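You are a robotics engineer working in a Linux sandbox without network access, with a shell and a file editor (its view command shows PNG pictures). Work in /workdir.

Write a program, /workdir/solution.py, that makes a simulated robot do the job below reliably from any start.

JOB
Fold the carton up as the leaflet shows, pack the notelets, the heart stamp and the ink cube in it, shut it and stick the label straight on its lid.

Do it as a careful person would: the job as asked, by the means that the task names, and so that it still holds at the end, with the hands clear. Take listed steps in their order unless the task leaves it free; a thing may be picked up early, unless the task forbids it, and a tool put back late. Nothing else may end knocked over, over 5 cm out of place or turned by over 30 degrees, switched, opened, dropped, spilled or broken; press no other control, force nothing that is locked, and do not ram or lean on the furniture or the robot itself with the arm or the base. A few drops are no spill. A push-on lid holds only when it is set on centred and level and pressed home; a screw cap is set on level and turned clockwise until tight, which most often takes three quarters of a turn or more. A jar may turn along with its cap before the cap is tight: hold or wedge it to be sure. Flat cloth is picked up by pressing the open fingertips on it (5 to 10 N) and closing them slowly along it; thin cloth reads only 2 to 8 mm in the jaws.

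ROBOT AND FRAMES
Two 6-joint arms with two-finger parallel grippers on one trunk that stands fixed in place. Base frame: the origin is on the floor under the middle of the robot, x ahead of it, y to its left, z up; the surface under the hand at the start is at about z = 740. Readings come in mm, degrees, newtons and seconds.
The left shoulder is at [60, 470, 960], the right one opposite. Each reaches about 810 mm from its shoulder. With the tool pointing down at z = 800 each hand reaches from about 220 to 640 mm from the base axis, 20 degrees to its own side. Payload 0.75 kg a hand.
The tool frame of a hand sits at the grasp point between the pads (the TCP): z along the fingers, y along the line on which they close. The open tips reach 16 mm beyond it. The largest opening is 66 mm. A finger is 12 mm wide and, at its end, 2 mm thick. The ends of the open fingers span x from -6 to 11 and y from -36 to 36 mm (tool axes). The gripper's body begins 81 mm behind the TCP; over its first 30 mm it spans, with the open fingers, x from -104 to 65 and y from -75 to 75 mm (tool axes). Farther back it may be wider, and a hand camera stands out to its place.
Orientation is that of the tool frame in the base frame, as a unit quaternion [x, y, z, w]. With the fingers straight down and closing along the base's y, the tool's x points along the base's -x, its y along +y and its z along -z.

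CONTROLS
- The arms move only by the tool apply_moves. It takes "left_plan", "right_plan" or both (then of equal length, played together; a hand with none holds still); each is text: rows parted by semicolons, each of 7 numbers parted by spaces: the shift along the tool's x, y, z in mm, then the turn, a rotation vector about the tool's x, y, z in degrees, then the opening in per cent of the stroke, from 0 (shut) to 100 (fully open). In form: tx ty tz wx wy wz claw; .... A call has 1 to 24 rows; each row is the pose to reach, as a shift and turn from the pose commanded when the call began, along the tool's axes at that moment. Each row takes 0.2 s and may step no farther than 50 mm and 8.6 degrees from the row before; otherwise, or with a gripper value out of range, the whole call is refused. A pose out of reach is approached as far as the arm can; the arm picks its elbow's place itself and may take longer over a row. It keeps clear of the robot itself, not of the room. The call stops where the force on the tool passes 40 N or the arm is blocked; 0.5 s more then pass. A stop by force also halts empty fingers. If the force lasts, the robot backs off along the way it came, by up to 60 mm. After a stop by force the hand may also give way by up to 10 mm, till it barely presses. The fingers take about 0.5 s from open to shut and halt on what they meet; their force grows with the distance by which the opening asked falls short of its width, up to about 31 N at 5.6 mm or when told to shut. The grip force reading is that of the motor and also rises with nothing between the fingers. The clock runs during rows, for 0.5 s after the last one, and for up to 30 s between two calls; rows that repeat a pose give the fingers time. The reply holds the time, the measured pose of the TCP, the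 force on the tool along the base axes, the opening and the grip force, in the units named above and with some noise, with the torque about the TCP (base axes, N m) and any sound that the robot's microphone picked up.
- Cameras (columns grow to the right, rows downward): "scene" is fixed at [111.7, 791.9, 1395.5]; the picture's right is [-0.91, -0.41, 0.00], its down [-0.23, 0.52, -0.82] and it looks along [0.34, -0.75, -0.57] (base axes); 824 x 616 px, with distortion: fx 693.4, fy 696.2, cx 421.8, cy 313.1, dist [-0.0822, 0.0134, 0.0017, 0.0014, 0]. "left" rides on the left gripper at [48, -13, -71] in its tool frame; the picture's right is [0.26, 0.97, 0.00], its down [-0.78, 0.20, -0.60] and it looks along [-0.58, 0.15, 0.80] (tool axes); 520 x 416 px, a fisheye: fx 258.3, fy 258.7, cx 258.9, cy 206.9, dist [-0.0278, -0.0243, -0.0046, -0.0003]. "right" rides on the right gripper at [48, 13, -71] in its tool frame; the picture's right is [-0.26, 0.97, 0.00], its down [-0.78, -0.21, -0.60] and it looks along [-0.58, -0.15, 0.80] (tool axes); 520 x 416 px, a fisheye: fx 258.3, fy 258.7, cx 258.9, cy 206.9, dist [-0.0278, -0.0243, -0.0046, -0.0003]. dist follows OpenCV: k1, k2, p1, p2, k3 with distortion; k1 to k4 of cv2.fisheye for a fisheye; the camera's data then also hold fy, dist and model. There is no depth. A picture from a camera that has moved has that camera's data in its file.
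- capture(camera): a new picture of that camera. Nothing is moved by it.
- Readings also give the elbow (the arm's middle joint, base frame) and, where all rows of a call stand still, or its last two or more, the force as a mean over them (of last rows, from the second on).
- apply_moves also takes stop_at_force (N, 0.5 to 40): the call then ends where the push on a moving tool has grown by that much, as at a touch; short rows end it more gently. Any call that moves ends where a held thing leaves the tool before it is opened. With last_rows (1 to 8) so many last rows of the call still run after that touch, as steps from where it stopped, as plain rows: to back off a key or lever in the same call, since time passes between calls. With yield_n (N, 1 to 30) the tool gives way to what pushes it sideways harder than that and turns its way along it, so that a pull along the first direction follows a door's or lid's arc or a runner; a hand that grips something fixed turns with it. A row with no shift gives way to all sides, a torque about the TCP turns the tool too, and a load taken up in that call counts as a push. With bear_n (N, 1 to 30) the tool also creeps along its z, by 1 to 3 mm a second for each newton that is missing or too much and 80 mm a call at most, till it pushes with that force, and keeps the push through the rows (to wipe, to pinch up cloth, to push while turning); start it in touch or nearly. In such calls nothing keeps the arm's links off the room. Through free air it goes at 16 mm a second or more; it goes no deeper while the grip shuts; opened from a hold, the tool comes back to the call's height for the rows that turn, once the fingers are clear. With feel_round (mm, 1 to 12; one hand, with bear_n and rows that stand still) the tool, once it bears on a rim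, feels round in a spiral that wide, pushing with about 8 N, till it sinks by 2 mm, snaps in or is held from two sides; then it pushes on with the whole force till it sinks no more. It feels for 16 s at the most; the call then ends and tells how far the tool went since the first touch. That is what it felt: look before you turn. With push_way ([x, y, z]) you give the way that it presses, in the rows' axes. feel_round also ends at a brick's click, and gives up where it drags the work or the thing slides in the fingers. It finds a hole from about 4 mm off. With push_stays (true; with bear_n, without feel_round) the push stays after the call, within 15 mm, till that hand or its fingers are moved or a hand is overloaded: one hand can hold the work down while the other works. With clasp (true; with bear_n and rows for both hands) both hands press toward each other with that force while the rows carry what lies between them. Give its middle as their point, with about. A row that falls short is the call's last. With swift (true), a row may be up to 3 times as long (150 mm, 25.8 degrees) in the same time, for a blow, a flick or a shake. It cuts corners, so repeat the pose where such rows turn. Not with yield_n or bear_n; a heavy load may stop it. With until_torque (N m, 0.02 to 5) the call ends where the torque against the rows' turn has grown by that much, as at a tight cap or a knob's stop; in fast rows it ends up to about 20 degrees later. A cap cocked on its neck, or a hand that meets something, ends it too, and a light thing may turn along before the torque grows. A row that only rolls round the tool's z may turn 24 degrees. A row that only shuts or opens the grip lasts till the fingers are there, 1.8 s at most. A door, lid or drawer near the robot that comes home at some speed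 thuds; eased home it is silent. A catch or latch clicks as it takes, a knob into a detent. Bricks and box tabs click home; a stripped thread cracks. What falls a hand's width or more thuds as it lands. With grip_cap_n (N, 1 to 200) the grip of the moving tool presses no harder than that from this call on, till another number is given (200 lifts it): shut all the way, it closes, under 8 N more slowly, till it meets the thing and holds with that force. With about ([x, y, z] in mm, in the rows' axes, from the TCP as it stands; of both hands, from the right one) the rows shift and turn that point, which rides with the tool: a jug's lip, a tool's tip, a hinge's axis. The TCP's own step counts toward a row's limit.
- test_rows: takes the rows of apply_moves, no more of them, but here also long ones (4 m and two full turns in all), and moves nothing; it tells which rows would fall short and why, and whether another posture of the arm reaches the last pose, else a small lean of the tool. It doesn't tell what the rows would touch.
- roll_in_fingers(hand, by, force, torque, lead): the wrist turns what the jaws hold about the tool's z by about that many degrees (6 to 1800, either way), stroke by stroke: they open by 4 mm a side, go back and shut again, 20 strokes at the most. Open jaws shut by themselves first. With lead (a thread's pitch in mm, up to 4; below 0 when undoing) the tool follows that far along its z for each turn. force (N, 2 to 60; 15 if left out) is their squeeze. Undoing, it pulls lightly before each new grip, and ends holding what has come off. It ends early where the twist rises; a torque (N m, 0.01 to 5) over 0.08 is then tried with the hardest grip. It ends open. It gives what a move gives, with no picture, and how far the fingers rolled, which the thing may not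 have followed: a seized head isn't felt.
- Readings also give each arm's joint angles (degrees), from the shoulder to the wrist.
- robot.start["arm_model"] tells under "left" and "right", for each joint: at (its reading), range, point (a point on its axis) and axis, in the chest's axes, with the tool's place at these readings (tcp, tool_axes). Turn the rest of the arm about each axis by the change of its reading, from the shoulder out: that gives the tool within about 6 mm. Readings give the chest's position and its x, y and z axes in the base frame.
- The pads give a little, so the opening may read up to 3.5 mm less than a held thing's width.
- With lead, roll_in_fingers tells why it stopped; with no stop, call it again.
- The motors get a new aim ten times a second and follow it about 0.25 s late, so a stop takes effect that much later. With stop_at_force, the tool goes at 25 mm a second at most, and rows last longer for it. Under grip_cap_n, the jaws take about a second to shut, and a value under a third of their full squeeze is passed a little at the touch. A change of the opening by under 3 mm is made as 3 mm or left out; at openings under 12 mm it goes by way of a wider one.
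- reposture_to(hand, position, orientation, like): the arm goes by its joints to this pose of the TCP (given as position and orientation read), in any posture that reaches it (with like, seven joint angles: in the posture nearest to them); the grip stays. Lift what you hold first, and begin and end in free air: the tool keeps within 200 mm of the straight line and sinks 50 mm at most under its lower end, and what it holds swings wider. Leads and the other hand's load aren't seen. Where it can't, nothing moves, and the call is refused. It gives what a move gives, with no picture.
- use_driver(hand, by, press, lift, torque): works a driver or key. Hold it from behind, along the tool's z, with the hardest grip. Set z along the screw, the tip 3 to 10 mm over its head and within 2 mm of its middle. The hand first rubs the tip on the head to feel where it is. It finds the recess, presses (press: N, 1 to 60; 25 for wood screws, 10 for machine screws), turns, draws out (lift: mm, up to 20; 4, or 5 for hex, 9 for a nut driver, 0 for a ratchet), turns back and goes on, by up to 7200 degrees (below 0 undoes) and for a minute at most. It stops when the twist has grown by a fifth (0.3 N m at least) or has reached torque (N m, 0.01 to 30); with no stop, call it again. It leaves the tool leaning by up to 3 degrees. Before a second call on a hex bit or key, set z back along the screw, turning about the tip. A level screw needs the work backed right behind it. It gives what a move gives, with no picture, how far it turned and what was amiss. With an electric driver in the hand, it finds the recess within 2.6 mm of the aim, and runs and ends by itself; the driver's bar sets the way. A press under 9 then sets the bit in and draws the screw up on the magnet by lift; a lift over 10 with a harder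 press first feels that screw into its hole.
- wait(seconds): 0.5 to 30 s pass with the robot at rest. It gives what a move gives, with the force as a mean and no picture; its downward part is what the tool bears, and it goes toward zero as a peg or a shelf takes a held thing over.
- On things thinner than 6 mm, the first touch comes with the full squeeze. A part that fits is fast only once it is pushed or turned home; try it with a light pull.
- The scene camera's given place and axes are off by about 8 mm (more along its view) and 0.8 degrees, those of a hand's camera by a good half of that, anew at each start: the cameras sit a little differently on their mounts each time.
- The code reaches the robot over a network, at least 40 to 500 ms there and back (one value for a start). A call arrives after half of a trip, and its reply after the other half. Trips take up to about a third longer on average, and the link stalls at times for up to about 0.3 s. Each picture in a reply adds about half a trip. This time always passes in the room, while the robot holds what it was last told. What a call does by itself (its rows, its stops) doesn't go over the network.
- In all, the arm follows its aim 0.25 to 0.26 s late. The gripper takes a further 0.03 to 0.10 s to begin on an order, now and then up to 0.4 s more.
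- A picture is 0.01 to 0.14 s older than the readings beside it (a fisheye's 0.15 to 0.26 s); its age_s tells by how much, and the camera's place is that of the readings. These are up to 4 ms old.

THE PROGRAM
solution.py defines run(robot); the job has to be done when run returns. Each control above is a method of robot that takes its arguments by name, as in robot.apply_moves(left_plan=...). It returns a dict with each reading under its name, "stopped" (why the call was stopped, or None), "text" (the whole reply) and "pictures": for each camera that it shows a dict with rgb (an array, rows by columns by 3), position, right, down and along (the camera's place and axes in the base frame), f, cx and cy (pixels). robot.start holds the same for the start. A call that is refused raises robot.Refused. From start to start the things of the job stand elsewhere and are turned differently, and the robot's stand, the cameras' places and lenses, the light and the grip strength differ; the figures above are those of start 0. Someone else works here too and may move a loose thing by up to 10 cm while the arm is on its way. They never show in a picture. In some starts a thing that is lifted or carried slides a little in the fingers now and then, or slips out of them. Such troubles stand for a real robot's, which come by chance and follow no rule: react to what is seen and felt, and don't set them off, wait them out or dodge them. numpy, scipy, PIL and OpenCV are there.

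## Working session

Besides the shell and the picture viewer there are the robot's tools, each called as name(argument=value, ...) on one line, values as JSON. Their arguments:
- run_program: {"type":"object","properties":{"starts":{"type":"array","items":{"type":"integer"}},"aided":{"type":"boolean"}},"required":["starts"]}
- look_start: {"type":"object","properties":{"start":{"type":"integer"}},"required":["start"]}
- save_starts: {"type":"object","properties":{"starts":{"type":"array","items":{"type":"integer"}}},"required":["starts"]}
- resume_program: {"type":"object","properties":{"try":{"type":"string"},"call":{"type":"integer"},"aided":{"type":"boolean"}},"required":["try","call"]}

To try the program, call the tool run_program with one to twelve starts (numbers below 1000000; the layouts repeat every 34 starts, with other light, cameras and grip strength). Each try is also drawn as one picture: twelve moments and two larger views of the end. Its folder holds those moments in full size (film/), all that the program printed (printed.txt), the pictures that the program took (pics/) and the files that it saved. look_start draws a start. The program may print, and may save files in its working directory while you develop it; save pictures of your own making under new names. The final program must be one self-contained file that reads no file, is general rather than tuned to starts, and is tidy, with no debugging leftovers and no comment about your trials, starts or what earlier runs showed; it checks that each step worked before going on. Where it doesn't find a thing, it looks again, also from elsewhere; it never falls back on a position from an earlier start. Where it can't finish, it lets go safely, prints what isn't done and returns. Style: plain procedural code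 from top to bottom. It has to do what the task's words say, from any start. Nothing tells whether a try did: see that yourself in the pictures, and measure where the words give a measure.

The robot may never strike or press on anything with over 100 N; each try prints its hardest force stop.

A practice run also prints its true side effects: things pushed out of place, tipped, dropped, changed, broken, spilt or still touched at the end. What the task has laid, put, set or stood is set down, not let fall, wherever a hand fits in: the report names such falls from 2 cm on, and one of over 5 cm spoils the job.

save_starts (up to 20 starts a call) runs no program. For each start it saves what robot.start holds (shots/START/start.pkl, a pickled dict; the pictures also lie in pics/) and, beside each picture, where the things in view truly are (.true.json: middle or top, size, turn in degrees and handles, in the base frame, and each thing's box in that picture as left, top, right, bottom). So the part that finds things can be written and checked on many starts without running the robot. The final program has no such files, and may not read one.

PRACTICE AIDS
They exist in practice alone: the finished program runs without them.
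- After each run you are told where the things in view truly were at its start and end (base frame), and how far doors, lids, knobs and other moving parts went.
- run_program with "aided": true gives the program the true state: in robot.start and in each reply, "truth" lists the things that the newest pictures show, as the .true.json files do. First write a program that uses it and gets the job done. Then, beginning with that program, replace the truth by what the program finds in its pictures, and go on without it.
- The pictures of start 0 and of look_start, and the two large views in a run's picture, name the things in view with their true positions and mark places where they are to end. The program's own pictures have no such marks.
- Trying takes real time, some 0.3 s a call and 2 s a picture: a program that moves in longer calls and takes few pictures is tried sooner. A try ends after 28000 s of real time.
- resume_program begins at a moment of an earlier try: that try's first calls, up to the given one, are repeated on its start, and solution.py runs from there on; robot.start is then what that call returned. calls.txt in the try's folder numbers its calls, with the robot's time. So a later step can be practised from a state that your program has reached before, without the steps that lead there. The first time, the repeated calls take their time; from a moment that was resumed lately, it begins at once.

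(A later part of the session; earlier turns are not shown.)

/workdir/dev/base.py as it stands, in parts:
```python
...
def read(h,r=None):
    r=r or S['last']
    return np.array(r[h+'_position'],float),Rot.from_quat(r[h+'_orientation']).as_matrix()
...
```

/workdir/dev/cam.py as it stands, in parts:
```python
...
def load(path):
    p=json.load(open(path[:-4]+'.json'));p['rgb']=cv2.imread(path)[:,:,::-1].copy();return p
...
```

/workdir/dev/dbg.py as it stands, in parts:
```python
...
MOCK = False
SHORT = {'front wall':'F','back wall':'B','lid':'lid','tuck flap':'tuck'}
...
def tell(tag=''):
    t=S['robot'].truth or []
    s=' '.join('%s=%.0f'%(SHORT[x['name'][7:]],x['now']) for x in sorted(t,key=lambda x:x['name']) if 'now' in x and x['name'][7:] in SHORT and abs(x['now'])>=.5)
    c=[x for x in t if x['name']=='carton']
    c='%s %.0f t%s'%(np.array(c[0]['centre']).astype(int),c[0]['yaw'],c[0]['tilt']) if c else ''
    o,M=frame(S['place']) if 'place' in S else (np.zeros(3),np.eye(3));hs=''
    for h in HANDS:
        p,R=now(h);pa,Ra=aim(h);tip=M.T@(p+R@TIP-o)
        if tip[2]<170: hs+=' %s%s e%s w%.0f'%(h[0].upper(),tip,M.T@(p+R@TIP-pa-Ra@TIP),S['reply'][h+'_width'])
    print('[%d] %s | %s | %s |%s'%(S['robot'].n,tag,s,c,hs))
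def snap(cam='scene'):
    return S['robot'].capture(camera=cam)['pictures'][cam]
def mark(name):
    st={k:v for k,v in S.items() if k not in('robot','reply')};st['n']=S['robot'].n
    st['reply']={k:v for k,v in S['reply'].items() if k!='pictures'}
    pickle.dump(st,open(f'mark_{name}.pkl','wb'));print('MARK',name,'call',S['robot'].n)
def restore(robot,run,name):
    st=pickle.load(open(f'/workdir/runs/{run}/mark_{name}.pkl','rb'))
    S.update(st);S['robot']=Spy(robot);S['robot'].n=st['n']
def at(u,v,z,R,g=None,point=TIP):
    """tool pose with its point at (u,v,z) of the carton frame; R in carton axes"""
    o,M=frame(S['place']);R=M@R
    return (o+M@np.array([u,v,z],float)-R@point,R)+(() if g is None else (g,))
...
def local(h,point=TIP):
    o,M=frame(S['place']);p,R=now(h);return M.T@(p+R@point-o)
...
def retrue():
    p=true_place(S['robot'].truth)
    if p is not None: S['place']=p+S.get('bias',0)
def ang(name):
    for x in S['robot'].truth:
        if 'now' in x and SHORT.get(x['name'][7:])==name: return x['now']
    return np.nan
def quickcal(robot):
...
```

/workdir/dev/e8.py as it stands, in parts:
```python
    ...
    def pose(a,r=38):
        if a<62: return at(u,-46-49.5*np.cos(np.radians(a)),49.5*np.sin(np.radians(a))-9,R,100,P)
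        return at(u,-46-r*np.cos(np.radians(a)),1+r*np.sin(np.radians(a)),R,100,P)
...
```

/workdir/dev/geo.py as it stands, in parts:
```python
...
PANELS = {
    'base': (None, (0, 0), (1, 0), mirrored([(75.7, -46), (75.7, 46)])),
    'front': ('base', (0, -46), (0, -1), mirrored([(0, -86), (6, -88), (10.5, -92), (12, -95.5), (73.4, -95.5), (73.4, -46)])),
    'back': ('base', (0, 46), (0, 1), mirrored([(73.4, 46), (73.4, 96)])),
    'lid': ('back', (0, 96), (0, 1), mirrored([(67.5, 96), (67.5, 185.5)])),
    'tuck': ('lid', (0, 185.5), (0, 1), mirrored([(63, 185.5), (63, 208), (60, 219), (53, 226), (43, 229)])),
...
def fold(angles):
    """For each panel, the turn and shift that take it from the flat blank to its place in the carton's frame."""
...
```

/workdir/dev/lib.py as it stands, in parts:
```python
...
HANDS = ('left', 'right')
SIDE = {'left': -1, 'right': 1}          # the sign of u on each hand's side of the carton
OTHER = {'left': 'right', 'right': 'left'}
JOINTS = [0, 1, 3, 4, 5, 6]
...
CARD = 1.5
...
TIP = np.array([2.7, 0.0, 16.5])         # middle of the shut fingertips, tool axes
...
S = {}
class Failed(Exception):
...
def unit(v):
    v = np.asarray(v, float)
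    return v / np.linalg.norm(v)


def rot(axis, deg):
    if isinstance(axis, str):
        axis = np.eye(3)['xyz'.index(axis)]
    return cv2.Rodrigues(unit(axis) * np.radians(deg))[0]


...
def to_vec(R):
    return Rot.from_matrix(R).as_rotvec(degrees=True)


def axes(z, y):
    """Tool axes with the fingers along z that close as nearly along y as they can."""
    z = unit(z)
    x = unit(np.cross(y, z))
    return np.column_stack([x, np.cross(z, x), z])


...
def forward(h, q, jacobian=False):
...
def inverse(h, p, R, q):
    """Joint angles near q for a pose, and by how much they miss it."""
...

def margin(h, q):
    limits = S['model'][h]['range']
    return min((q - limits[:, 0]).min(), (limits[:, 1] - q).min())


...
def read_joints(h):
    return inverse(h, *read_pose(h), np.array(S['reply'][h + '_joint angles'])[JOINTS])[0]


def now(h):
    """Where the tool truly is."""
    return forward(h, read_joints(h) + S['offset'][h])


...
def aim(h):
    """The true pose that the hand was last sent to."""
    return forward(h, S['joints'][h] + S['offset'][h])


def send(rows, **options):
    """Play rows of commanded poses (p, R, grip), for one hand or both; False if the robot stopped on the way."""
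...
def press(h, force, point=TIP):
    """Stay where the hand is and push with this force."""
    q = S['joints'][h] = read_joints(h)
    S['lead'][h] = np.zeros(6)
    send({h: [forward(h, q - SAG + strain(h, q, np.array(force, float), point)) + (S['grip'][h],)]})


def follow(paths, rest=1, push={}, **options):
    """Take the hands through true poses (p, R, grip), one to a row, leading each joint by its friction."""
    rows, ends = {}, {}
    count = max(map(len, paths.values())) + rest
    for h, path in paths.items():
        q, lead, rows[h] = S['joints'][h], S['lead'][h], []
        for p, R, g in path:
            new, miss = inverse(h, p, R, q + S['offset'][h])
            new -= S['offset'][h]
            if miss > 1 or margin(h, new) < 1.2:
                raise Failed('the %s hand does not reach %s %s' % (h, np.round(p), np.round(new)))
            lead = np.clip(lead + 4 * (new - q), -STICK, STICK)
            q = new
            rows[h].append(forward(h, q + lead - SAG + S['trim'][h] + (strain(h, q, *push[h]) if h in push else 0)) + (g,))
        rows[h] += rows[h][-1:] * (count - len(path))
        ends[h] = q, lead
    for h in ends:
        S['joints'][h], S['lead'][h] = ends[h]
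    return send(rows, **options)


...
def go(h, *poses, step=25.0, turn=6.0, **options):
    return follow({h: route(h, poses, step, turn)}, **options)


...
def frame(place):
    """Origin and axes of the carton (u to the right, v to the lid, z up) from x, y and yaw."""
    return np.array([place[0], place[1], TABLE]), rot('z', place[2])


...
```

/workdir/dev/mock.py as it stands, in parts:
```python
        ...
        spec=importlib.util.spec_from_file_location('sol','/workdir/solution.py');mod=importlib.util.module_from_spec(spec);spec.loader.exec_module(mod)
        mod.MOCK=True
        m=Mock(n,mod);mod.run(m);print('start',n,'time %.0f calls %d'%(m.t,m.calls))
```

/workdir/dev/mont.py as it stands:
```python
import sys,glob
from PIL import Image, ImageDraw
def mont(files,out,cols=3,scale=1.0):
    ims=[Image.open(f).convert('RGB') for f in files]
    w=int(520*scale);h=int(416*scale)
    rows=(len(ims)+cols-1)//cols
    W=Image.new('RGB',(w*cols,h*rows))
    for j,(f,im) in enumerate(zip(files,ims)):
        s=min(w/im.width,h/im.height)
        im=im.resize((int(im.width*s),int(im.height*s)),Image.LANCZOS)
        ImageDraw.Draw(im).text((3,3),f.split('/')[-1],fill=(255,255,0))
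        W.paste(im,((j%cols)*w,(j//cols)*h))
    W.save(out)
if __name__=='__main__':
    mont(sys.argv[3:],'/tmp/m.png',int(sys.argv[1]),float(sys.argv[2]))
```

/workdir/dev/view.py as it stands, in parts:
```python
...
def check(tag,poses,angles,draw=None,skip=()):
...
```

```bash
cd /workdir; python3 -c "
import json
d=json.load(open('shots/11/pics/000_scene.true.json'))
for t in (d if isinstance(d,list) else d['things']): print(t)
" | cut -c1-420
```

```text
{'name': 'carton', 'centre': [362.0, 33.0, 741.0], 'size': [151.0, 92.0, 2.0], 'yaw': -90.0, 'tilt': 0, 'foot_top_z': [740.0, 742.0], 'box': [388, 332, 448, 396]}
{'name': 'notelets', 'centre': [407.0, -319.0, 755.0], 'size': [36.0, 56.0, 18.0], 'yaw': -87.0, 'tilt': 0, 'foot_top_z': [746.0, 764.0], 'box': [386, 232, 413, 249]}
{'name': 'carton inside', 'top': [366.0, 33.0, 742.0], 'size': [112.0, 66.0], 'yaw': -90.0}
{'name': 'heart stamp', 'centre': [497.0, -330.0, 757.0], 'size': [30.0, 30.0, 22.0], 'yaw': -98.0, 'tilt': 0, 'foot_top_z': [746.0, 768.0], 'box': [348, 228, 365, 245]}
{'name': 'ink cube', 'centre': [577.0, -316.0, 755.0], 'size': [34.0, 34.0, 19.0], 'yaw': -85.0, 'tilt': 0, 'foot_top_z': [746.0, 765.0], 'box': [309, 233, 326, 248]}
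{'name': 'label', 'centre': [378.0, 384.0, 815.0], 'size': [48.0, 70.0, 0.0], 'yaw': -123.0, 'tilt': 0, 'foot_top_z': [815.0, 816.0], 'box': [362, 494, 436, 554]}
{'name': 'carton left outer wall', 'centre': [362.0, 134.0, 741.0], 'moves': 'turns', 'axis': [1.0, 0.0, 0.0], 'pivot': [362.0, 109.0, 741.0], 'now': -0.0, 'shut_open': [90.0, 0.0], 'box': [386, 395, 449, 420]}
{'name': 'carton left front ear', 'centre': [292.0, 126.0, 741.0], 'handles': [[296.0, 141.0, 741.0]], 'moves': 'turns', 'axis': [1.0, 0.0, 0.0], 'pivot': [290.0, 107.0, 741.0], 'now': -0.0, 'shut_open': [90.0, 0.0], 'box': [449, 394, 479, 415]}
{'name': 'carton left wall top', 'centre': [362.0, 162.0, 741.0], 'moves': 'turns', 'axis': [1.0, 0.0, 0.0], 'pivot': [362.0, 159.0, 741.0], 'now': -0.0, 'shut_open': [90.0, 0.0], 'box': [388, 419, 447, 422]}
{'name': 'carton front wall', 'centre': [291.0, 33.0, 741.0], 'moves': 'turns', 'axis': [0.0, 1.0, 0.0], 'pivot': [316.0, 33.0, 741.0], 'now': 0.0, 'shut_open': [90.0, 0.0], 'box': [446, 332, 480, 396]}
{'name': 'carton left inner wall', 'centre': [362.0, 188.0, 741.0], 'handles': [[362.0, 205.0, 741.0]], 'moves': 'turns', 'axis': [1.0, 0.0, 0.0], 'pivot': [362.0, 164.0, 741.0], 'now': -0.0, 'shut_open': [90.0, 0.0], 'box': [388, 421, 447, 449]}
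{'name': 'carton left back ear', 'centre': [431.0, 126.0, 741.0], 'handles': [[427.0, 141.0, 741.0]], 'moves': 'turns', 'axis': [1.0, 0.0, 0.0], 'pivot': [433.0, 107.0, 741.0], 'now': 0.0, 'shut_open': [90.0, 0.0], 'box': [357, 393, 387, 415]}
{'name': 'carton back wall', 'centre': [433.0, 33.0, 741.0], 'moves': 'turns', 'axis': [0.0, -1.0, 0.0], 'pivot': [408.0, 33.0, 741.0], 'now': -0.0, 'shut_open': [90.0, 0.0], 'box': [356, 332, 393, 395]}
{'name': 'carton right front ear', 'centre': [292.0, -60.0, 741.0], 'handles': [[296.0, -74.0, 741.0]], 'moves': 'turns', 'axis': [-1.0, 0.0, 0.0], 'pivot': [290.0, -40.0, 741.0], 'now': -0.0, 'shut_open': [90.0, 0.0], 'box': [447, 317, 474, 333]}
{'name': 'carton left lid wing', 'centre': [504.0, 119.0, 741.0], 'handles': [[513.0, 135.0, 741.0]], 'moves': 'turns', 'axis': [1.0, 0.0, 0.0], 'pivot': [502.0, 101.0, 741.0], 'now': 0.0, 'shut_open': [90.0, 0.0], 'box': [303, 390, 356, 411]}
{'name': 'carton right outer wall', 'centre': [362.0, -68.0, 741.0], 'moves': 'turns', 'axis': [-1.0, 0.0, 0.0], 'pivot': [362.0, -43.0, 741.0], 'now': -0.0, 'shut_open': [90.0, 0.0], 'box': [393, 313, 446, 332]}
```

View /tmp/leaf.png

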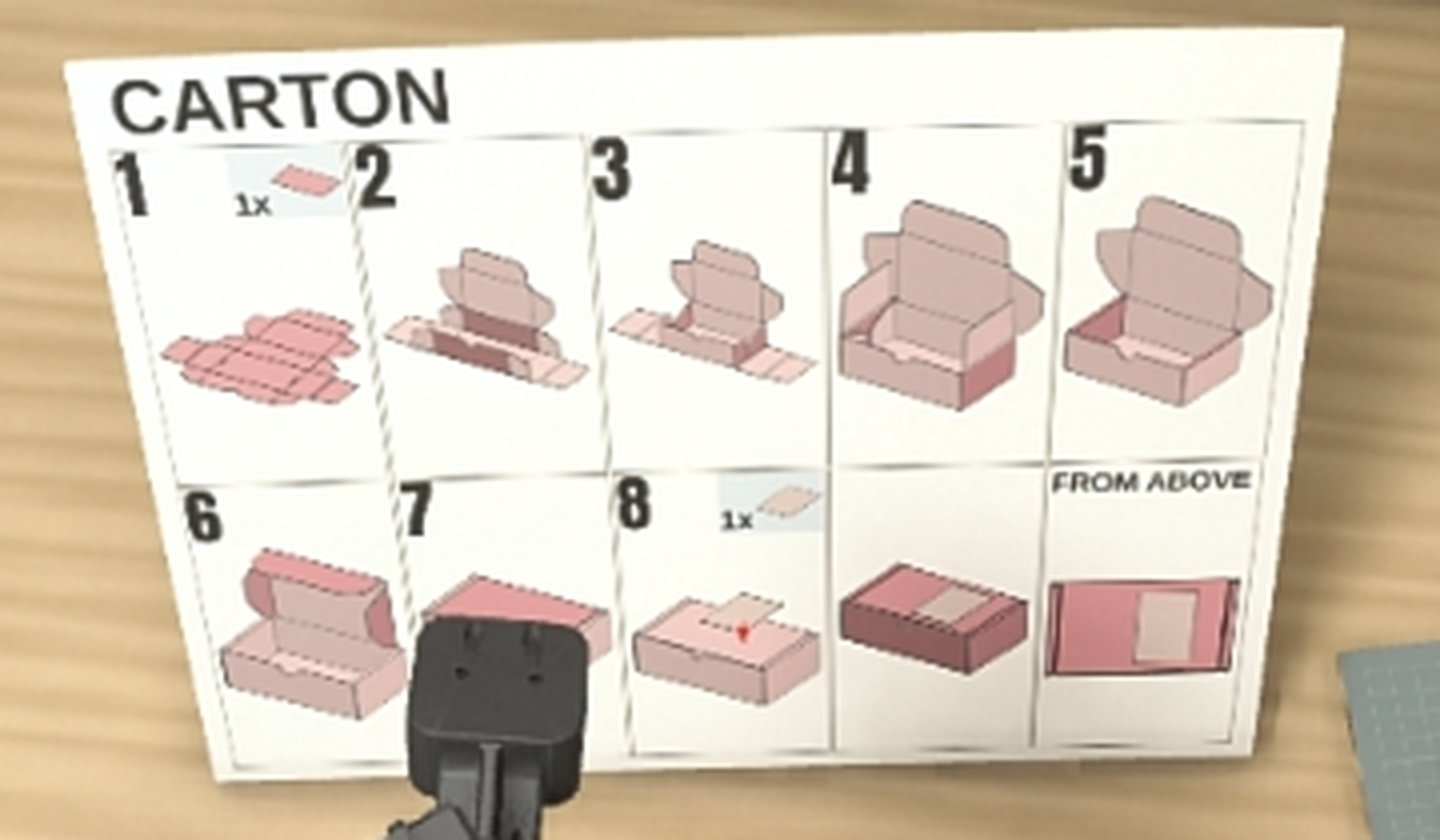

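```bash
cd /workdir; python3 -c "
import json,glob
T={}
for f in glob.glob('shots/11/pics/*.true.json'):
  d=json.load(open(f))
  for t in (d if isinstance(d,list) else d['things']): T[t['name']]=t
for n,t in T.items():
  if 'handles' in t or 'moves' not in t: print(n,{k:v for k,v in t.items() if k in('centre','handles','pivot','shut_open','top','size','yaw')})
" | cut -c1-220; cat runs/019_start11/printed.txt | tail -20
```

```text
carton {'centre': [362.0, 33.0, 741.0], 'size': [151.0, 92.0, 2.0], 'yaw': -90.0}
notelets {'centre': [407.0, -319.0, 755.0], 'size': [36.0, 56.0, 18.0], 'yaw': -87.0}
carton inside {'top': [366.0, 33.0, 742.0], 'size': [112.0, 66.0], 'yaw': -90.0}
heart stamp {'centre': [497.0, -330.0, 757.0], 'size': [30.0, 30.0, 22.0], 'yaw': -98.0}
ink cube {'centre': [577.0, -316.0, 755.0], 'size': [34.0, 34.0, 19.0], 'yaw': -85.0}
label {'centre': [378.0, 384.0, 815.0], 'size': [48.0, 70.0, 0.0], 'yaw': -123.0}
carton left front ear {'centre': [292.0, 126.0, 741.0], 'handles': [[296.0, 141.0, 741.0]], 'pivot': [290.0, 107.0, 741.0], 'shut_open': [90.0, 0.0]}
carton left inner wall {'centre': [362.0, 188.0, 741.0], 'handles': [[362.0, 205.0, 741.0]], 'pivot': [362.0, 164.0, 741.0], 'shut_open': [90.0, 0.0]}
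carton left back ear {'centre': [431.0, 126.0, 741.0], 'handles': [[427.0, 141.0, 741.0]], 'pivot': [433.0, 107.0, 741.0], 'shut_open': [90.0, 0.0]}
carton right front ear {'centre': [292.0, -60.0, 741.0], 'handles': [[296.0, -74.0, 741.0]], 'pivot': [290.0, -40.0, 741.0], 'shut_open': [90.0, 0.0]}
carton left lid wing {'centre': [504.0, 119.0, 741.0], 'handles': [[513.0, 135.0, 741.0]], 'pivot': [502.0, 101.0, 741.0], 'shut_open': [90.0, 0.0]}
peak 50 wait 0: 41.8 41.8 rest 17.8 [ 41.8 -81.6  25.9] [362.6  32.9 -90.2]
peak 50 wait 12: 42.9 51.7 rest 27.3 [ 40.6 -81.   27. ] [363.6  32.9 -90.2]
peak 70 wait 0: 79.4 79.4 rest 37.9 [ 42.6 -54.2  38.1] [363.8  32.9 -90. ]
peak 70 wait 12: 80.7 83.4 rest 47.8 [ 41.8 -53.5  38.2] [363.8  32.9 -90. ]
peak 70 wait 0: 83.7 83.7 rest 47.9 [ 42.5 -50.6  37.6] [363.8  32.9 -90. ]
peak 90 wait 0: 95.8 95.8 rest 50.6 [ 42.7 -41.7  40.3] [363.8  32.9 -90. ]
peak 90 wait 12: 96.9 99.1 rest 57.5 [ 41.8 -40.7  40. ] [364.   32.9 -89.7]
peak 110 wait 0: 107.7 107.7 rest 59.5 [ 42.2 -31.9  39.6] [364.8  33.3 -89.2]
peak 110 wait 12: 107.7 108.6 rest 63.6 [ 42.2 -31.8  39.4] [366.8  33.9 -88.5]
peak 135 wait 0: 120.7 120.7 rest 66.5 [ 39.4 -17.4  37.5] [371.8  36.3 -86.1]
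peak 135 wait 12: 123.1 123.6 rest 73.0 [ 44.2 -11.9  38.4] [379.4  39.5 -82.7]
HALT right stopped in row 9 (left hand): the force on the tool passed its limit at 40 N (the readings are from after the stop) (hand on the other arm); the commanded pose is now the measured one []
peak 160 wait 0: 124.6 124.6 rest 73.7 [46.1 -8.4 36.4] [391.8  43.9 -78.6]
[126]  | F=74 Lbe=1 | [392  45 741] -78 t0 | L[-38.7  24.    4.5] e[-11.7  22.2  -0.5] w0 R[ 40.  -73.9  73.2] e[-0.3 -4.8  1.6] w66
[127] waited | F=74 Lbe=1 | [391  44 741] -78 t0 | L[-38.7  24.    4.5] e[-11.7  22.2  -0.5] w0 R[ 40.  -73.9  73.2] e[-0.3 -4.8  1.6] w66
MARK p call 127
```

```bash
cd /workdir/dev; cat > prim.py <<'EOF'

def tilt(du, dv, az):
    """Tool axes in the carton's frame: the hand leans du degrees toward +u and dv toward +v; its camera is on the side az."""
    z = unit([-np.tan(np.radians(du)), -np.tan(np.radians(dv)), -1])
    return axes(z, np.cross(z, [np.cos(np.radians(az)), np.sin(np.radians(az)), 0]))
def own(h): return 0 if h=='right' else 180
def pad(R,way,width=66):
    """the tip of the pad of the finger that lies on this side"""
    return TIP+[0,np.sign(R[:,1]@way)*width/2,0]
def wait(t): S['reply']=S['robot'].wait(seconds=t)
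def posture(h,p,R):
    """The joint angles of the usual posture for a pose."""
    d=p-200*R[:,2]-S['model'][h]['point'][1]
    seed=np.array([abs(np.degrees(np.arctan2(d[1],d[0]))),30,80,0,60,0.])
    seed[5]=to_vec(forward(h,seed)[1].T@R)[2]*np.sign(S['model'][h]['axis'][5]@S['model'][h]['axes'][:,2])
    q,miss=inverse(h,p,R,seed)
    if q[4]<0: q+=[0,0,0,180,-2*q[4],180]
    q[3:]=(q[3:]+180)%360-180
    return q-S['offset'][h],miss
def swing(h,pose):
    """Rows that take the hand through free air to a pose by its joints."""
    q0=S['joints'][h];q1,miss=posture(h,*pose[:2]);g=pose[2] if len(pose)>2 else S['grip'][h]
    if miss>1: raise Failed('the %s hand does not reach %s'%(h,np.round(pose[0])))
    n=int(max(abs(q1-q0).max()/7.5,np.linalg.norm(pose[0]-aim(h)[0])/40))+1
    return [forward(h,q0+(q1-q0)*t+S['offset'][h])+(g,) for t in np.arange(1,n+1)/n]
def travel(**poses): follow({h:swing(h,p) for h,p in poses.items()},rest=0)
def back(pose,d,up=0): return (pose[0]-d*pose[1][:,2]+[0,0,up],)+tuple(pose[1:])
def park(h): return at(SIDE[h]*190,0,150,tilt(SIDE[h]*10,0,own(h)),100)
def hold(h,u,v,R,g=0,F=25,high=110):
    travel(**{h:at(u,v,high,R,g)});go(h,at(u,v,12,R),step=30,rest=0);go(h,at(u,v,2.5,R),step=4,rest=0)
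    press(h,[0,0,-F])
def unhold(h,high=110):
    press(h,[0,0,2]);p,R=now(h);follow({h:[(p+[0,0,z],R,S['grip'][h]) for z in (5,12,30,60,90,high)]},rest=0)
def pinch(h,edge,n,D,gam,names,az,gap=5,F=18,turn=7,stay=3):
    n=np.r_[unit(n),0];ax=np.cross([0,0,1],n)      # turning about ax leans the hand inward
    R=rot(ax,-1.6)@tilt(0,0,az)
    OUT=pad(R,-n);e=np.r_[edge,0]-gap*n
    travel(**{h:at(e[0],e[1],90,R,100,OUT)});go(h,at(e[0],e[1],7,R,100,OUT),step=30,rest=0)
    go(h,at(e[0],e[1],0,R,100,OUT),step=3.6,push={h:([0,0,-F/2],TIP)},rest=0)
    def st(tag):
        w=S['reply'][h+'_width'];retrue()
        print(tag,'out',local(h,pad(R,-n,w)),'in',local(h,pad(R,n,w)),'w %.1f gf %.1f'%(w,S['reply'][h+'_grip_force']),[round(ang(k),1) for k in names])
    press(h,[0,0,-F],pad(R,n,24))
    send({h:[S['command'][h]+(D/.66,)]*2});st('closed')
    w=S['reply'][h+'_width']
    IN=pad(R,n,w+2);S['joints'][h]=read_joints(h);p=local(h,IN)
    if not MOCK: R=frame(S['place'])[1].T@now(h)[1]
    else: p[2]=1
    N=int(np.ceil(gam/turn));path=[at(*p,rot(ax,gam*(i+1)/N)@R,(D-3.1*(i>=N//2))/.66,IN) for i in range(N)]
    follow({h:path},push={h:([0,0,-F],IN)},rest=0);st('roll')
    wait(stay)
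    Re=rot(ax,gam)@R
    go(h,at(*(p+[0,0,4]),Re,(D-3.1)/.66,IN),at(*(p+[0,0,8]),Re,100,IN),at(*(p+[0,0,50]),Re,100,IN),at(*(p+[0,0,90]),R,100,IN),turn=7,rest=0)
    retrue();tell('pinched')
def clamped(name,angles,point,lam,flip,width=0):
    """Pose with the outer pad's tip on the panel's outer face at a point of the flat blank."""
    R,t=fold(angles)[name]
    Rt=R@axes(-rot('z',lam)@np.r_[PANELS[name][2],0],[0,0,flip])
    return at(*(R@np.r_[point,0]+t),Rt,width/.66,TIP-[0,flip*max(width,CARD)/2,0])
def drive(h,name,keys,marks,point,flip,width=0,turn=6,**kw):
    """marks: rows of the hinges' angles and, last, the hand's slant in the panel's plane"""
    marks=np.array(marks,float);path=[]
    for a,b in zip(marks,marks[1:]):
        n=int(np.linalg.norm(b-a)/turn)+1
        for t in np.arange(1,n+1)/n:
            m=a+t*(b-a);S['angles'].update(zip(keys,m));path.append(clamped(name,S['angles'],point,m[-1],flip,width))
        if MOCK: clear(h,path[-1],'%s %s'%(name,b),[name])
    follow({h:path},**kw)
EOF
cat >> dbg.py <<'EOF'
def clear(h,pose,tag,skip=()):
    if not MOCK: return
    if 'check' not in globals(): exec(open('/workdir/dev/view.py').read(),globals())
    S['last']={k:S['joints'][k] for k in HANDS}
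    o=OTHER[h];check(tag,{h:(pose[0],pose[1],pose[2] if len(pose)>2 else S['grip'][h]),o:aim(o)+(S['grip'][o],)},S['angles'],skip=list(skip)+['base'])
    print('      q',S['last'][h].round())
LONG={v:k.replace(' wall top',' top').replace(' lid wing',' wing').replace(' wall','').replace(' flap','') for k,v in SHORT.items()}
def trueangles(**guess):
    S['angles'].update({LONG[k]:v for k,v in guess.items()})
    if not MOCK:
        for x in S['robot'].truth:
            if 'now' in x and x['name'][7:] in SHORT: S['angles'][LONG[SHORT[x['name'][7:]]]]=x['now']
        retrue()
EOF
cat > e10.py <<'EOF'
def wall(h,w):
    s=SIDE[h];name={1:'back',-1:'front'}[w];ear='%s %s ear'%(h,name);k={1:'B',-1:'F'}[w];ke=h[0].upper()+name[0]+'e'
    pinch(h,(s*114.5,w*66),(-s,0),53,33,[k,ke],-90)
    snap(h)
    trueangles(**{ke:25})
    G=(s*93,w*72);flip=-s*1
    A=S['angles'];B=clamped(ear,dict(A,**{ear:55}),G,0,flip,40);R=frame(S['place'])[1].T@B[1]
    if R[1,0]>0: flip=-flip;B=clamped(ear,dict(A,**{ear:55}),G,0,flip,40);R=frame(S['place'])[1].T@B[1]
    P=TIP-[0,flip*20,0]
    travel(**{h:at(s*125,w*72,90,R,40/.66,P)})
    hold(OTHER[h],-s*45,-w*22,tilt(-s*50,0,own(OTHER[h])))
    go(h,at(s*122,w*72,3.5,R,None,P),step=25,rest=0)
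    go(h,at(s*106,w*72,3,R,None,P),B,step=6,rest=0);tell('scooped');snap(h)
    A[ear]=55
    follow({h:[clamped(ear,A,G,0,flip,x) for x in (32,24,16,8,0)]},grip_cap_n=8,rest=3);tell('shut %.1f'%S['reply'][h+'_grip_force']);snap(h)
    L=s*w
    M=[(0,55,0),(30,55,L*12),(60,42,L*30),(90,12,L*55),(117,0,L*(58 if w>0 else 70))]
    for i in range(4):
        drive(h,ear,[name,ear],M[i:i+2],G,flip,rest=0);tell('drive %s'%(M[i+1],))
    snap(h);snap()
    wait(6);tell('held')
    drive(h,ear,[name,ear],[M[-1],(78,0,M[-1][2])],G,flip)
    p,R=aim(h);go(h,(p,R,40),rest=2,grip_cap_n=200);go(h,back((p,R),90),rest=0)
    unhold(OTHER[h]);trueangles(**{k:70,ke:5});tell('free')
    travel(**{OTHER[h]:park(OTHER[h])});snap(OTHER[h])
def run(robot):
    if MOCK: quickcal(robot)
    else: restore(robot,'005_start11','cal'); S['bias']=np.array([-0.2,-1.7,-0.7]); retrue()
    S['angles']={}
    travel(left=park('left'))
    for w in (-1,1):
        wall('right',w)
        mark('w%d'%w)
EOF
./b e10.py 11 60
```

```text
calibration [0. 0. 0. 0. 0. 0. 0. 0. 0. 0. 0. 0. 0. 0. 0. 0. 0. 0. 0. 0. 0. 0. 0. 0. 0. 0. 0.] 0
MARK cal call 19
closed out [135.3 -79.8 -28.9] in [ 82.4 -80.  -31.2] w 53.0 gf 0.1 [0.0, -0.0]
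roll out [128.4 -82.7   5.7] in [ 85.9 -82.9 -20.5] w 49.9 gf 0.1 [0.0, -0.0]
[28] pinched |  | [362  33 741] -90 t0 | L[-188.1    3.3  150.2] e[1.9 3.3 0.2] w66 R[109.  -79.7  95.9] e[0.1 0.3 5.6] w66
[36] scooped |  | [362  33 741] -90 t0 | L[-66.   15.9 -35.4] e[-23.   -7.3 -37.5] w0 R[ 63.4 -69.5  37.5] e[-5.4  2.5  9.7] w40
[38] shut 0.1 |  | [362  33 741] -90 t0 | L[-66.   15.9 -35.4] e[-23.   -7.3 -37.5] w0 R[ 89.1 -73.5  11.5] e[ 4.4 -1.5 -5.3] w0
right front ear [ 30.  55. -12.] | R lim 34 plat 93 table 56 | L lim 28 plat 129 table 12 | hands 147
      q [ 46.  36. 104.  59.  40.  11.]
[40] drive (30, 55, -12) |  | [362  33 741] -90 t0 | L[-66.   15.9 -35.4] e[-23.   -7.3 -37.5] w0 R[ 83.8 -58.8  26.8] e[-0.9  1.7 -0.9] w0
right front ear [ 60.  42. -30.] | R lim 32 plat 100 table 53 | L lim 28 plat 129 table 12 | hands 146
      q [ 42.  38. 104.  68.  44.  23.]
[41] drive (60, 42, -30) |  | [362  33 741] -90 t0 | L[-66.   15.9 -35.4] e[-23.   -7.3 -37.5] w0 R[ 86.6 -45.7  29.4] e[-1.4  1.9 -0.4] w0
right front ear [ 90.  12. -55.] | R lim 36 plat 83 table 60 | L lim 28 plat 129 table 12 | hands 145
      q [ 45.  34. 107.  61.  34.  73.]
[42] drive (90, 12, -55) |  | [362  33 741] -90 t0 | L[-66.   15.9 -35.4] e[-23.   -7.3 -37.5] w0 R[ 87.5 -38.4  37.3] e[-5.1  3.6 10.5] w0
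right front ear [117.   0. -70.] | R lim 25 plat 132 table 56 | L lim 28 plat 129 table 12 | hands 139
      q [ 43.  45.  83.  37.  63. 117.]
[43] drive (117, 0, -70) |  | [362  33 741] -90 t0 | L[-66.   15.9 -35.4] e[-23.   -7.3 -37.5] w0 R[ 92.8 -32.5  22.8] e[-0.2  1.7 -1.1] w0
[46] held |  | [362  33 741] -90 t0 | L[-66.   15.9 -35.4] e[-23.   -7.3 -37.5] w0 R[ 92.8 -32.5  22.8] e[-0.2  1.7 -1.1] w0
right front ear [ 78.   0. -70.] | R lim 32 plat 38 table 65 | L lim 28 plat 129 table 12 | hands 149
      q [ 58.  29. 110.   3.  17. 143.]
[51] free |  | [362  33 741] -90 t0 | L[-62.6  18.   87.5] e[0.8 0.1 7.4] w0 R[126.1 -69.2 113.6] e[ 2.3 -0.2  4.7] w26
MARK w-1 call 53
closed out [134.1  48.6 -39.6] in [ 81.1  48.5 -41.8] w 53.0 gf 0.1 [-0.0, nan]
Traceback (most recent call last):
  File "/workdir/dev/mock.py", line 48, in <module>
    m=Mock(n,mod);mod.run(m);print('start',n,'time %.0f calls %d'%(m.t,m.calls))
                  ~~~~~~~^^^
  File "/workdir/solution.py", line 627, in run
    wall('right',w)
    ~~~~^^^^^^^^^^^
  File "/workdir/solution.py", line 598, in wall
    pinch(h,(s*114.5,w*66),(-s,0),53,33,[k,ke],-90)
    ~~~~~^^^^^^^^^^^^^^^^^^^^^^^^^^^^^^^^^^^^^^^^^^
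  File "/workdir/solution.py", line 577, in pinch
    follow({h:path},push={h:([0,0,-F],IN)},rest=0);st('roll')
    ~~~~~~^^^^^^^^^^^^^^^^^^^^^^^^^^^^^^^^^^^^^^^^
  File "/workdir/solution.py", line 175, in follow
    raise Failed('the %s hand does not reach %s %s' % (h, np.round(p), np.round(new)))
sol.Failed: the right hand does not reach [413. -65. 768.] [ 54.  75.  22. -15. 104.  53.]
```

```bash
cd /workdir/dev; python3 - <<'EOF'
s=open('mock.py').read()
s=s.replace("mod.MOCK=True","mod.MOCK=True;mod.strain=lambda *a:0;mod.STICK=mod.STICK*0;mod.SAG=mod.SAG*0")
open('mock.py','w').write(s)
s=open('e10.py').read()
s=s.replace("pinch(h,(s*114.5,w*66),(-s,0),53,33,[k,ke],-90)","pinch(h,(s*114.5,w*66),(-s,0),53,33,[k,ke],-90) if w<0 else pinch(h,(s*101,w*87.8),(-s*.54,-w*.84),54,36,[k,ke],-90+s*57)")
s=s.replace("travel(left=park('left'))","travel(right=park('right'))").replace("wall('right',w)","wall('left',w)")
open('e10.py','w').write(s)
s=open('prim.py').read()
s=s.replace("R=rot(ax,-1.6)@tilt(0,0,az)","R=axes([0,0,-1],n);R=rot(ax,-1.6)@(R if R[:,0]@rot('z',az)[:,0]>0 else axes([0,0,-1],-n))")
open('prim.py','w').write(s)
EOF
./b e10.py 11 60 | cut -c1-150 | grep -v '^\['
```

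```text
calibration [0. 0. 0. 0. 0. 0. 0. 0. 0. 0. 0. 0. 0. 0. 0. 0. 0. 0. 0. 0. 0. 0. 0. 0. 0. 0. 0.] 0
MARK cal call 19
closed out [-113.   -66.     0.2] in [-60.  -66.    1.7] w 53.0 gf 0.0 [0.0, -0.0]
roll out [-103.8  -66.    28.3] in [-61.2 -66.    2.3] w 49.9 gf 0.0 [0.0, -0.0]
left front ear [30. 55. 12.] | L lim 39 plat 93 table 56 | R lim 24 plat 128 table 13 | hands 148
      q [ 38.  31. 115.  62.  41.  -0.]
left front ear [60. 42. 30.] | L lim 37 plat 100 table 53 | R lim 24 plat 128 table 13 | hands 147
      q [ 34.  33. 115.  69.  46.  14.]
left front ear [90. 12. 55.] | L lim 41 plat 83 table 60 | R lim 24 plat 128 table 13 | hands 146
      q [ 38.  29. 118.  65.  35.  60.]
left front ear [117.   0.  70.] | L lim 31 plat 132 table 56 | R lim 24 plat 128 table 13 | hands 140
      q [ 37.  39.  96.  37.  61. 108.]
left front ear [78.  0. 70.] | L lim 47 plat 38 table 65 | R lim 24 plat 128 table 13 | hands 150
      q [ 52.  23. 123.  17.  11. 124.]
MARK w-1 call 53
closed out [-100.5   87.     0.2] in [-71.3  41.5   1.7] w 54.0 gf 0.0 [-0.0, 0.0]
roll out [-94.6  77.8  31.2] in [-71.9  42.5   2.4] w 50.9 gf 0.0 [-0.0, 0.0]
left back ear [ 30.  55. -12.] | L lim 37 plat 159 table 55 | R lim 27 plat 84 table 13 | hands 148
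      q [ 36.  33. 110.  77.  19. -48.]
left back ear [ 60.  42. -30.] | L lim 38 plat 142 table 51 | R lim 27 plat 84 table 13 | hands 147
      q [  35.   32.  117.  107.   23. -101.]
left back ear [ 90.  12. -55.] | L lim 38 plat 135 table 57 | R lim 27 plat 84 table 13 right wing:0 | hands 146
      q [  35.   32.  111.   67.   25. -102.]
left back ear [117.   0. -58.] | L lim 41 plat 99 table 47 left wing:6 | R lim 27 plat 84 table 13 right wing:-0 | hands 136
      q [ 43.  29. 122. -33. -14. -21.]
Traceback (most recent call last):
  File "/workdir/dev/mock.py", line 48, in <module>
    m=Mock(n,mod);mod.run(m);print('start',n,'time %.0f calls %d'%(m.t,m.calls))
                  ~~~~~~~^^^
  File "/workdir/solution.py", line 627, in run
    wall('left',w)
    ~~~~^^^^^^^^^^
  File "/workdir/solution.py", line 614, in wall
    drive(h,ear,[name,ear],M[i:i+2],G,flip,rest=0);tell('drive %s'%(M[i+1],))
    ~~~~~^^^^^^^^^^^^^^^^^^^^^^^^^^^^^^^^^^^^^^^^^
  File "/workdir/solution.py", line 595, in drive
    follow({h:path},**kw)
    ~~~~~~^^^^^^^^^^^^^^^
  File "/workdir/solution.py", line 175, in follow
    raise Failed('the %s hand does not reach %s %s' % (h, np.round(p), np.round(new)))
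sol.Failed: the left hand does not reach [389. 133. 778.] [  43.   29.  122.  147.   14. -201.]
```

```bash
cd /workdir/dev; python3 - <<'EOF'
s=open('lib.py').read()
s=s.replace('''def margin(h, q):''','''def next_joints(h, p, R, q):
    """Like inverse, for the next row of a path: near a straight wrist the forearm rolls little and the hand leans a bit instead."""
    start, q = q, np.array(q, float)
    for _ in range(25):
        p0, R0, J = forward(h, q, True)
        J[:3] += np.cross(J[3:].T / 100, R0 @ TIP).T
        drag = 40 * max(0, 1 - abs(q[4] - S['offset'][h][4]) / 20)
        J = np.vstack([J, np.eye(6)[3] * drag])
        miss = np.r_[p - p0 + (R - R0) @ TIP, 100 * np.radians(to_vec(R @ R0.T)), drag * np.radians(start[3] - q[3])]
        step = np.linalg.solve(J.T @ J + np.eye(6), J.T @ miss)
        q += np.degrees(step) * min(1, 0.4 / abs(step).max())
        if abs(step).max() < 1e-5:
            break
    return q, max(np.linalg.norm(miss[:3]), np.linalg.norm(miss[3:6]) / 14)


def margin(h, q):''')
s=s.replace("new, miss = inverse(h, p, R, q + S['offset'][h])","new, miss = next_joints(h, p, R, q + S['offset'][h])")
open('lib.py','w').write(s)
s=open('e10.py').read()
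s=s.replace("hold(OTHER[h],-s*45,","hold(OTHER[h],-s*60,").replace("(90,12,L*55),(117,0,L*(58 if w>0 else 70))","(90,12,L*60),(117,0,L*(64 if w>0 else 70))").replace("drive(h,ear,[name,ear],[M[-1],(78,0,M[-1][2])],G,flip)","drive(h,ear,[name,ear],[M[-1],(78,0,L*(64 if w>0 else 85))],G,flip)")
open('e10.py','w').write(s)
s=open('dbg.py').read()
s=s.replace("if tip[2]<170: hs+=","if abs(read_joints(h)-S['joints'][h]).max()>4: hs+=' JOINTS %s %s'%(read_joints(h).round(),S['joints'][h].round())\n        if tip[2]<100: hs+=")
open('dbg.py','w').write(s)
EOF
./b e10.py 11 22 | cut -c1-150 
```

```text
roll out [-94.6  77.8  31.2] in [-71.9  42.5   2.4] w 50.9 gf 0.0 [-0.0, 0.0]
[61] pinched |  | [362  33 741] -90 t0 | L[-85.9  64.3  90.2] e[-0. -0.  0.] w66
[69] scooped |  | [362  33 741] -90 t0 | L[-68.9  72.   27.8] e[-0. -0. -0.] w40 R[ 60.  -22.    2.5] e[0. 0. 0.] w0
[71] shut 0.0 |  | [362  33 741] -90 t0 | L[-84.6  72.   16.8] e[-0. -0. -0.] w0 R[ 60.  -22.    2.5] e[0. 0. 0.] w0
left back ear [ 30.  55. -12.] | L lim 37 plat 159 table 55 | R lim 28 plat 84 table 13 right outer:3 | hands 161
      q [ 36.  33. 110.  77.  19. -48.]
[73] drive (30, 55, -12) |  | [362  33 741] -90 t0 | L[-84.6  60.5  27.7] e[-0. -0. -0.] w0 R[ 60.  -22.    2.5] e[0. 0. 0.] w0
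left back ear [ 60.  42. -30.] | L lim 38 plat 142 table 51 | R lim 28 plat 84 table 13 right outer:3 | hands 160
      q [  35.   32.  117.  107.   23. -101.]
[74] drive (60, 42, -30) |  | [362  33 741] -90 t0 | L[-88.   47.6  29.8] e[-0. -0.  0.] w0 R[ 60.  -22.    2.5] e[0. 0. 0.] w0
left back ear [ 90.  12. -60.] | L lim 38 plat 138 table 61 left wing:1 | R lim 28 plat 84 table 13 right outer:3 | hands 157
      q [ 37.  32. 108.  50.  25. -85.]
[75] drive (90, 12, -60) |  | [362  33 741] -90 t0 | L[-92.6  41.9  26.8] e[-0. -0.  0.] w0 R[ 60.  -22.    2.5] e[0. 0. 0.] w0
left back ear [117.   0. -64.] | L lim 41 plat 97 table 51 tuck:-4 left wing:2 | R lim 28 plat 84 table 13 right outer:3 | hands 134
      q [ 45.  29. 120. -10.  -5. -41.]
[76] drive (117, 0, -64) |  | [362  33 741] -90 t0 | L[-92.4  34.4  24.7] e[-0. -0. -0.] w0 R[ 60.  -22.    2.5] e[0. 0. 0.] w0
[79] held |  | [362  33 741] -90 t0 | L[-92.4  34.4  24.7] e[-0. -0. -0.] w0 R[ 60.  -22.    2.5] e[0. 0. 0.] w0
left back ear [ 78.   0. -64.] | L lim 30 plat 183 table 60 tuck:-4 left wing:2 | R lim 28 plat 84 table 13 right outer:3 | hands 163
      q [ 33.  40.  90.  37.  51. -79.]
[84] free |  | [362  33 741] -90 t0 |
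MARK w1 call 86
start 11 time 161 calls 86
```

```bash
cd /workdir/dev; sed -i 's/(64 if w>0/(58 if w>0/g; s/(90,12,L\*60)/(90,12,L*56)/' e10.py; ./b e10.py 11 9 | cut -c1-150
```

```text
  File "/workdir/solution.py", line 631, in wall
    drive(h,ear,[name,ear],M[i:i+2],G,flip,rest=0);tell('drive %s'%(M[i+1],))
    ~~~~~^^^^^^^^^^^^^^^^^^^^^^^^^^^^^^^^^^^^^^^^^
  File "/workdir/solution.py", line 612, in drive
    follow({h:path},**kw)
    ~~~~~~^^^^^^^^^^^^^^^
  File "/workdir/solution.py", line 191, in follow
    raise Failed('the %s hand does not reach %s %s' % (h, np.round(p), np.round(new)))
sol.Failed: the left hand does not reach [389. 133. 778.] [  41.   29.  119.  117.   11. -172.]
```

resume_program(try="005_start11", call=60, aided=true)

```text
start 11: the program crashed; ended at 191 s after 56 calls; force stops 0; side effects: stationery box is still touched; picture: runs/020_start11/film.png
truly, at the start (base frame, mm): carton middle [362.0, 33.0, 741.0], turned -90.0 degrees; notelets middle [407.0, -319.0, 755.0], turned -87.0 degrees; carton inside top [366.0, 33.0, 742.0], turned -90.0 degrees; heart stamp middle [497.0, -330.0, 757.0], turned -98.0 degrees; ink cube middle [577.0, -316.0, 755.0], turned -85.0 degrees; label middle [378.0, 384.0, 815.0], turned -123.0 degrees; carton left outer wall middle [362.0, 134.0, 741.0], turned to -0.0 degrees (shut 90.0, open 0.0); carton left front ear middle [292.0, 126.0, 741.0], turned to -0.0 degrees (shut 90.0, open 0.0); carton left wall top middle [362.0, 162.0, 741.0], turned to -0.0 degrees (shut 90.0, open 0.0); carton front wall middle [291.0, 33.0, 741.0], turned to 0.0 degrees (shut 90.0, open 0.0); carton left inner wall middle [362.0, 188.0, 741.0], turned to -0.0 degrees (shut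 90.0, open 0.0); carton left back ear middle [431.0, 126.0, 741.0], turned to 0.0 degrees (shut 90.0, open 0.0); carton back wall middle [433.0, 33.0, 741.0], turned to -0.0 degrees (shut 90.0, open 0.0); carton right front ear middle [292.0, -60.0, 741.0], turned to -0.0 degrees (shut 90.0, open 0.0); carton left lid wing middle [504.0, 119.0, 741.0], turned to 0.0 degrees (shut 90.0, open 0.0); carton right outer wall middle [362.0, -68.0, 741.0], turned to -0.0 degrees (shut 90.0, open 0.0)
truly, at the end (base frame, mm): carton middle [362.0, 25.0, 741.0], turned -88.0 degrees; notelets middle [407.0, -319.0, 755.0], turned -87.0 degrees; carton inside top [366.0, 26.0, 742.0], turned -88.0 degrees; heart stamp middle [497.0, -330.0, 757.0], turned -98.0 degrees; ink cube middle [577.0, -316.0, 755.0], turned -85.0 degrees; label middle [378.0, 384.0, 815.0], turned -123.0 degrees; carton right outer wall middle [366.0, -76.0, 741.0], turned to 0.1 degrees (shut 90.0, open 0.0); carton right front ear middle [309.0, -70.0, 762.0], turned to -1.3 degrees (shut 90.0, open 0.0); carton left back ear middle [427.0, 121.0, 741.0], turned to 0.2 degrees (shut 90.0, open 0.0); carton right wall top middle [368.0, -103.0, 741.0], turned to -0.0 degrees (shut 90.0, open 0.0); carton left outer wall middle [358.0, 126.0, 741.0], turned to 0.1 degrees (shut 90.0, open 0.0); carton left wall top middle [357.0, 154.0, 741.0], turned to 0.5 degrees (shut 90.0, open 0.0); carton left inner wall middle [356.0, 180.0, 742.0], turned to 0.5 degrees (shut 90.0, open 0.0); carton right inner wall middle [369.0, -129.0, 741.0], turned to -0.0 degrees (shut 90.0, open 0.0); carton right back ear middle [435.0, -65.0, 741.0], turned to 1.3 degrees (shut 90.0, open 0.0); carton front wall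 middle [305.0, 23.0, 763.0], turned to 63.9 degrees (shut 90.0, open 0.0)
truly, parts that move: carton left outer wall turns from 90 (shut) to 0 (open) degrees: -0 at the start, -3.9 to 0.3 on the way, 0.1 at the end; carton left front ear turns from 90 (shut) to 0 (open) degrees: -0 at the start, -0 to 60 on the way, 13.6 at the end; carton left wall top turns from 90 (shut) to 0 (open) degrees: -0 at the start, -0 to 0.8 on the way, 0.5 at the end; carton front wall turns from 90 (shut) to 0 (open) degrees: 0 at the start, 0 to 79 on the way, 63.9 at the end; carton left inner wall turns from 90 (shut) to 0 (open) degrees: -0 at the start, -0 to 0.7 on the way, 0.5 at the end; carton left back ear turns from 90 (shut) to 0 (open) degrees: 0 at the start, 0 to 0.3 on the way, 0.2 at the end; carton back wall turns from 90 (shut) to 0 (open) degrees: -0 at the start, -0 to 0.4 on the way, 0 at the end; carton right front ear turns from 90 (shut) to 0 (open) degrees: -0 at the start, -1.9 to 0.1 on the way, -1.3 at the end
 t1 | L[-94.2 -41.8  26.5] e[-1.6  0.1 -0.3] w5 R[63.4 34.6  5.2] e[ 3.8  9.7 -0.9] w0
[84] drive (117, 0, 70) | Lfe=14 Lout=-4 Rbe=2 Rfe=-1 Rout=2 | [363  29 744] -89 t2 | L[-95.7 -35.3  23.3] e[-2.7 -1.1 -0.7] w4 R[64.  35.4  5.1] e[ 4.4 10.4 -0.9] w0
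[87] held | Lfe=14 Lout=-4 Rbe=2 Rfe=-2 Rout=2 | [363  29 744] -89 t2 | L[-95.6 -34.6  23.5] e[-2.6 -0.4 -0.4] w4 R[64.4 35.6  5.1] e[ 4.8 10.6 -0.9] w0
solution.py:92: RuntimeWarning: divide by zero encountered in scalar divide
  q += np.degrees(step) * min(1, 0.4 / abs(step).max())
[92] free | F=64 Lfe=14 Lin=1 Ltop=1 Rbe=1 Rfe=-1 Rout=1 | [363  29 741] -89 t0 |
MARK w-1 call 94
closed out [-104.3   84.7   -1.9] in [-72.8  36.2  -0.1] w 57.8 gf 13.4 [0.1, 0.3]
roll out [-97.4  77.8  28.4] in [-75.8  42.9   1. ] w 49.3 gf 0.1 [0.1, 0.1]
[102] pinched | F=64 Lfe=14 Lin=0 Ltop=0 | [362  25 741] -88 t0 | L[-91.5  62.9  89.9] e[-1.   0.   0.9] w66
[110] scooped | F=64 Rbe=1 Rfe=-1 | [362  25 741] -88 t0 | L[-68.6  71.7  28.9] e[ 0.3 -0.3  1. ] w39 R[62.8 -9.3  5.2] e[ 4.  10.7 -0.9] w0
[112] shut 25.8 | F=64 Ltop=0 Rbe=1 Rfe=-1 | [362  25 741] -88 t0 | L[-83.9  70.2  16.5] e[ 0.7 -1.8 -0.3] w0 R[62.7 -9.2  5.4] e[ 3.9 10.8 -0.7] w0
[114] drive (30, 55, -12) | F=64 Ltop=0 Rbe=1 Rfe=-1 | [362  25 741] -88 t0 | L[-83.9  60.6  28.6] e[0.7 0.1 0.9] w0 R[62.7 -9.1  5.3] e[ 3.9 10.9 -0.7] w0
[115] drive (60, 42, -30) | F=64 Lin=0 Ltop=0 Rbe=1 Rfe=-1 | [362  25 741] -88 t0 | L[-87.   47.8  31.4] e[1.  0.2 1.6] w0 R[62.7 -9.   5.3] e[ 3.9 11.  -0.7] w0
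[116] drive (90, 12, -56) | F=64 Lin=0 Ltop=0 Rbe=1 Rfe=-1 | [362  25 741] -88 t0 | L[-91.7  42.5  28.4] e[0.9 0.5 1.6] w0 R[62.7 -8.9  5.3] e[ 3.9 11.1 -0.7] w0
Traceback (most recent call last):
  File "solution.py", line 644, in run
    wall('left',w)
    ~~~~^^^^^^^^^^
  File "solution.py", line 631, in wall
    drive(h,ear,[name,ear],M[i:i+2],G,flip,rest=0);tell('drive %s'%(M[i+1],))
    ~~~~~^^^^^^^^^^^^^^^^^^^^^^^^^^^^^^^^^^^^^^^^^
  File "solution.py", line 612, in drive
    follow({h:path},**kw)
    ~~~~~~^^^^^^^^^^^^^^^
  File "solution.py", line 191, in follow
    raise Failed('the %s hand does not reach %s %s' % (h, np.round(p), np.round(new)))
<run_path>.Failed: the left hand does not reach [389. 124. 779.] [  42.   29.  117.  100.   10. -146.]
```

```bash
cd /workdir; head -12 runs/020_start11/printed.txt | cut -c1-200; ls runs/020_start11/pics; python3 dev/mont.py 3 0.9 $(ls runs/020_start11/pics/*.png | tail -9 | head -6)
```

```text
closed out [-115.   -68.5   -1. ] in [-59.9 -69.1  -0. ] w 55.1 gf 6.9 [0.1, 1.1]
roll out [-103.8  -68.2   27.4] in [-60.  -68.7   0.8] w 51.3 gf 4.8 [0.1, 44.3]
[69] pinched | Lfe=21 | [363  30 741] -90 t0 | L[-92.1 -70.2  90.9] e[0.6 1.  1.5] w66
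[77] scooped | Lfe=59 | [363  30 741] -90 t0 | L[-68.6 -68.8  30.6] e[0.3 3.2 2.8] w40 R[62.9 34.3  5.2] e[ 3.3  9.4 -0.9] w0
[79] shut 16.8 | Lfe=55 | [363  30 741] -90 t0 | L[-84.8 -73.9  17.1] e[-0.1 -1.9  0.3] w1 R[63.1 34.4  5.2] e[ 3.5  9.4 -0.9] w0
[81] drive (30, 55, 12) | F=18 Lfe=57 Rbe=1 Rout=1 | [362  29 742] -89 t0 | L[-81.9 -69.6  26.5] e[ 2.7 -9.1 -1.2] w2 R[63.1 34.5  5.2] e[ 3.5  9.5 -0.9] w0
[82] drive (60, 42, 30) | Lfe=50 Rbe=1 Rout=1 | [363  29 741] -89 t0 | L[-85.6 -54.6  29.8] e[ 2.4 -6.9 -0. ] w4 R[63.2 34.4  5.1] e[ 3.6  9.5 -1. ] w0
[83] drive (90, 12, 56) | Lfe=24 Rbe=1 Rout=1 | [363  29 742] -89 t1 | L[-94.2 -41.8  26.5] e[-1.6  0.1 -0.3] w5 R[63.4 34.6  5.2] e[ 3.8  9.7 -0.9] w0
[84] drive (117, 0, 70) | Lfe=14 Lout=-4 Rbe=2 Rfe=-1 Rout=2 | [363  29 744] -89 t2 | L[-95.7 -35.3  23.3] e[-2.7 -1.1 -0.7] w4 R[64.  35.4  5.1] e[ 4.4 10.4 -0.9] w0
[87] held | Lfe=14 Lout=-4 Rbe=2 Rfe=-2 Rout=2 | [363  29 744] -89 t2 | L[-95.6 -34.6  23.5] e[-2.6 -0.4 -0.4] w4 R[64.4 35.6  5.1] e[ 4.8 10.6 -0.9] w0
solution.py:92: RuntimeWarning: divide by zero encountered in scalar divide
  q += np.degrees(step) * min(1, 0.4 / abs(step).max())
088_left.json
088_left.png
098_left.json
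098_left.png
100_left.json
100_left.png
106_left.json
106_left.png
107_scene.json
107_scene.png
117_right.json
117_right.png
128_left.json
128_left.png
137_left.json
137_left.png
139_left.json
139_left.png
```

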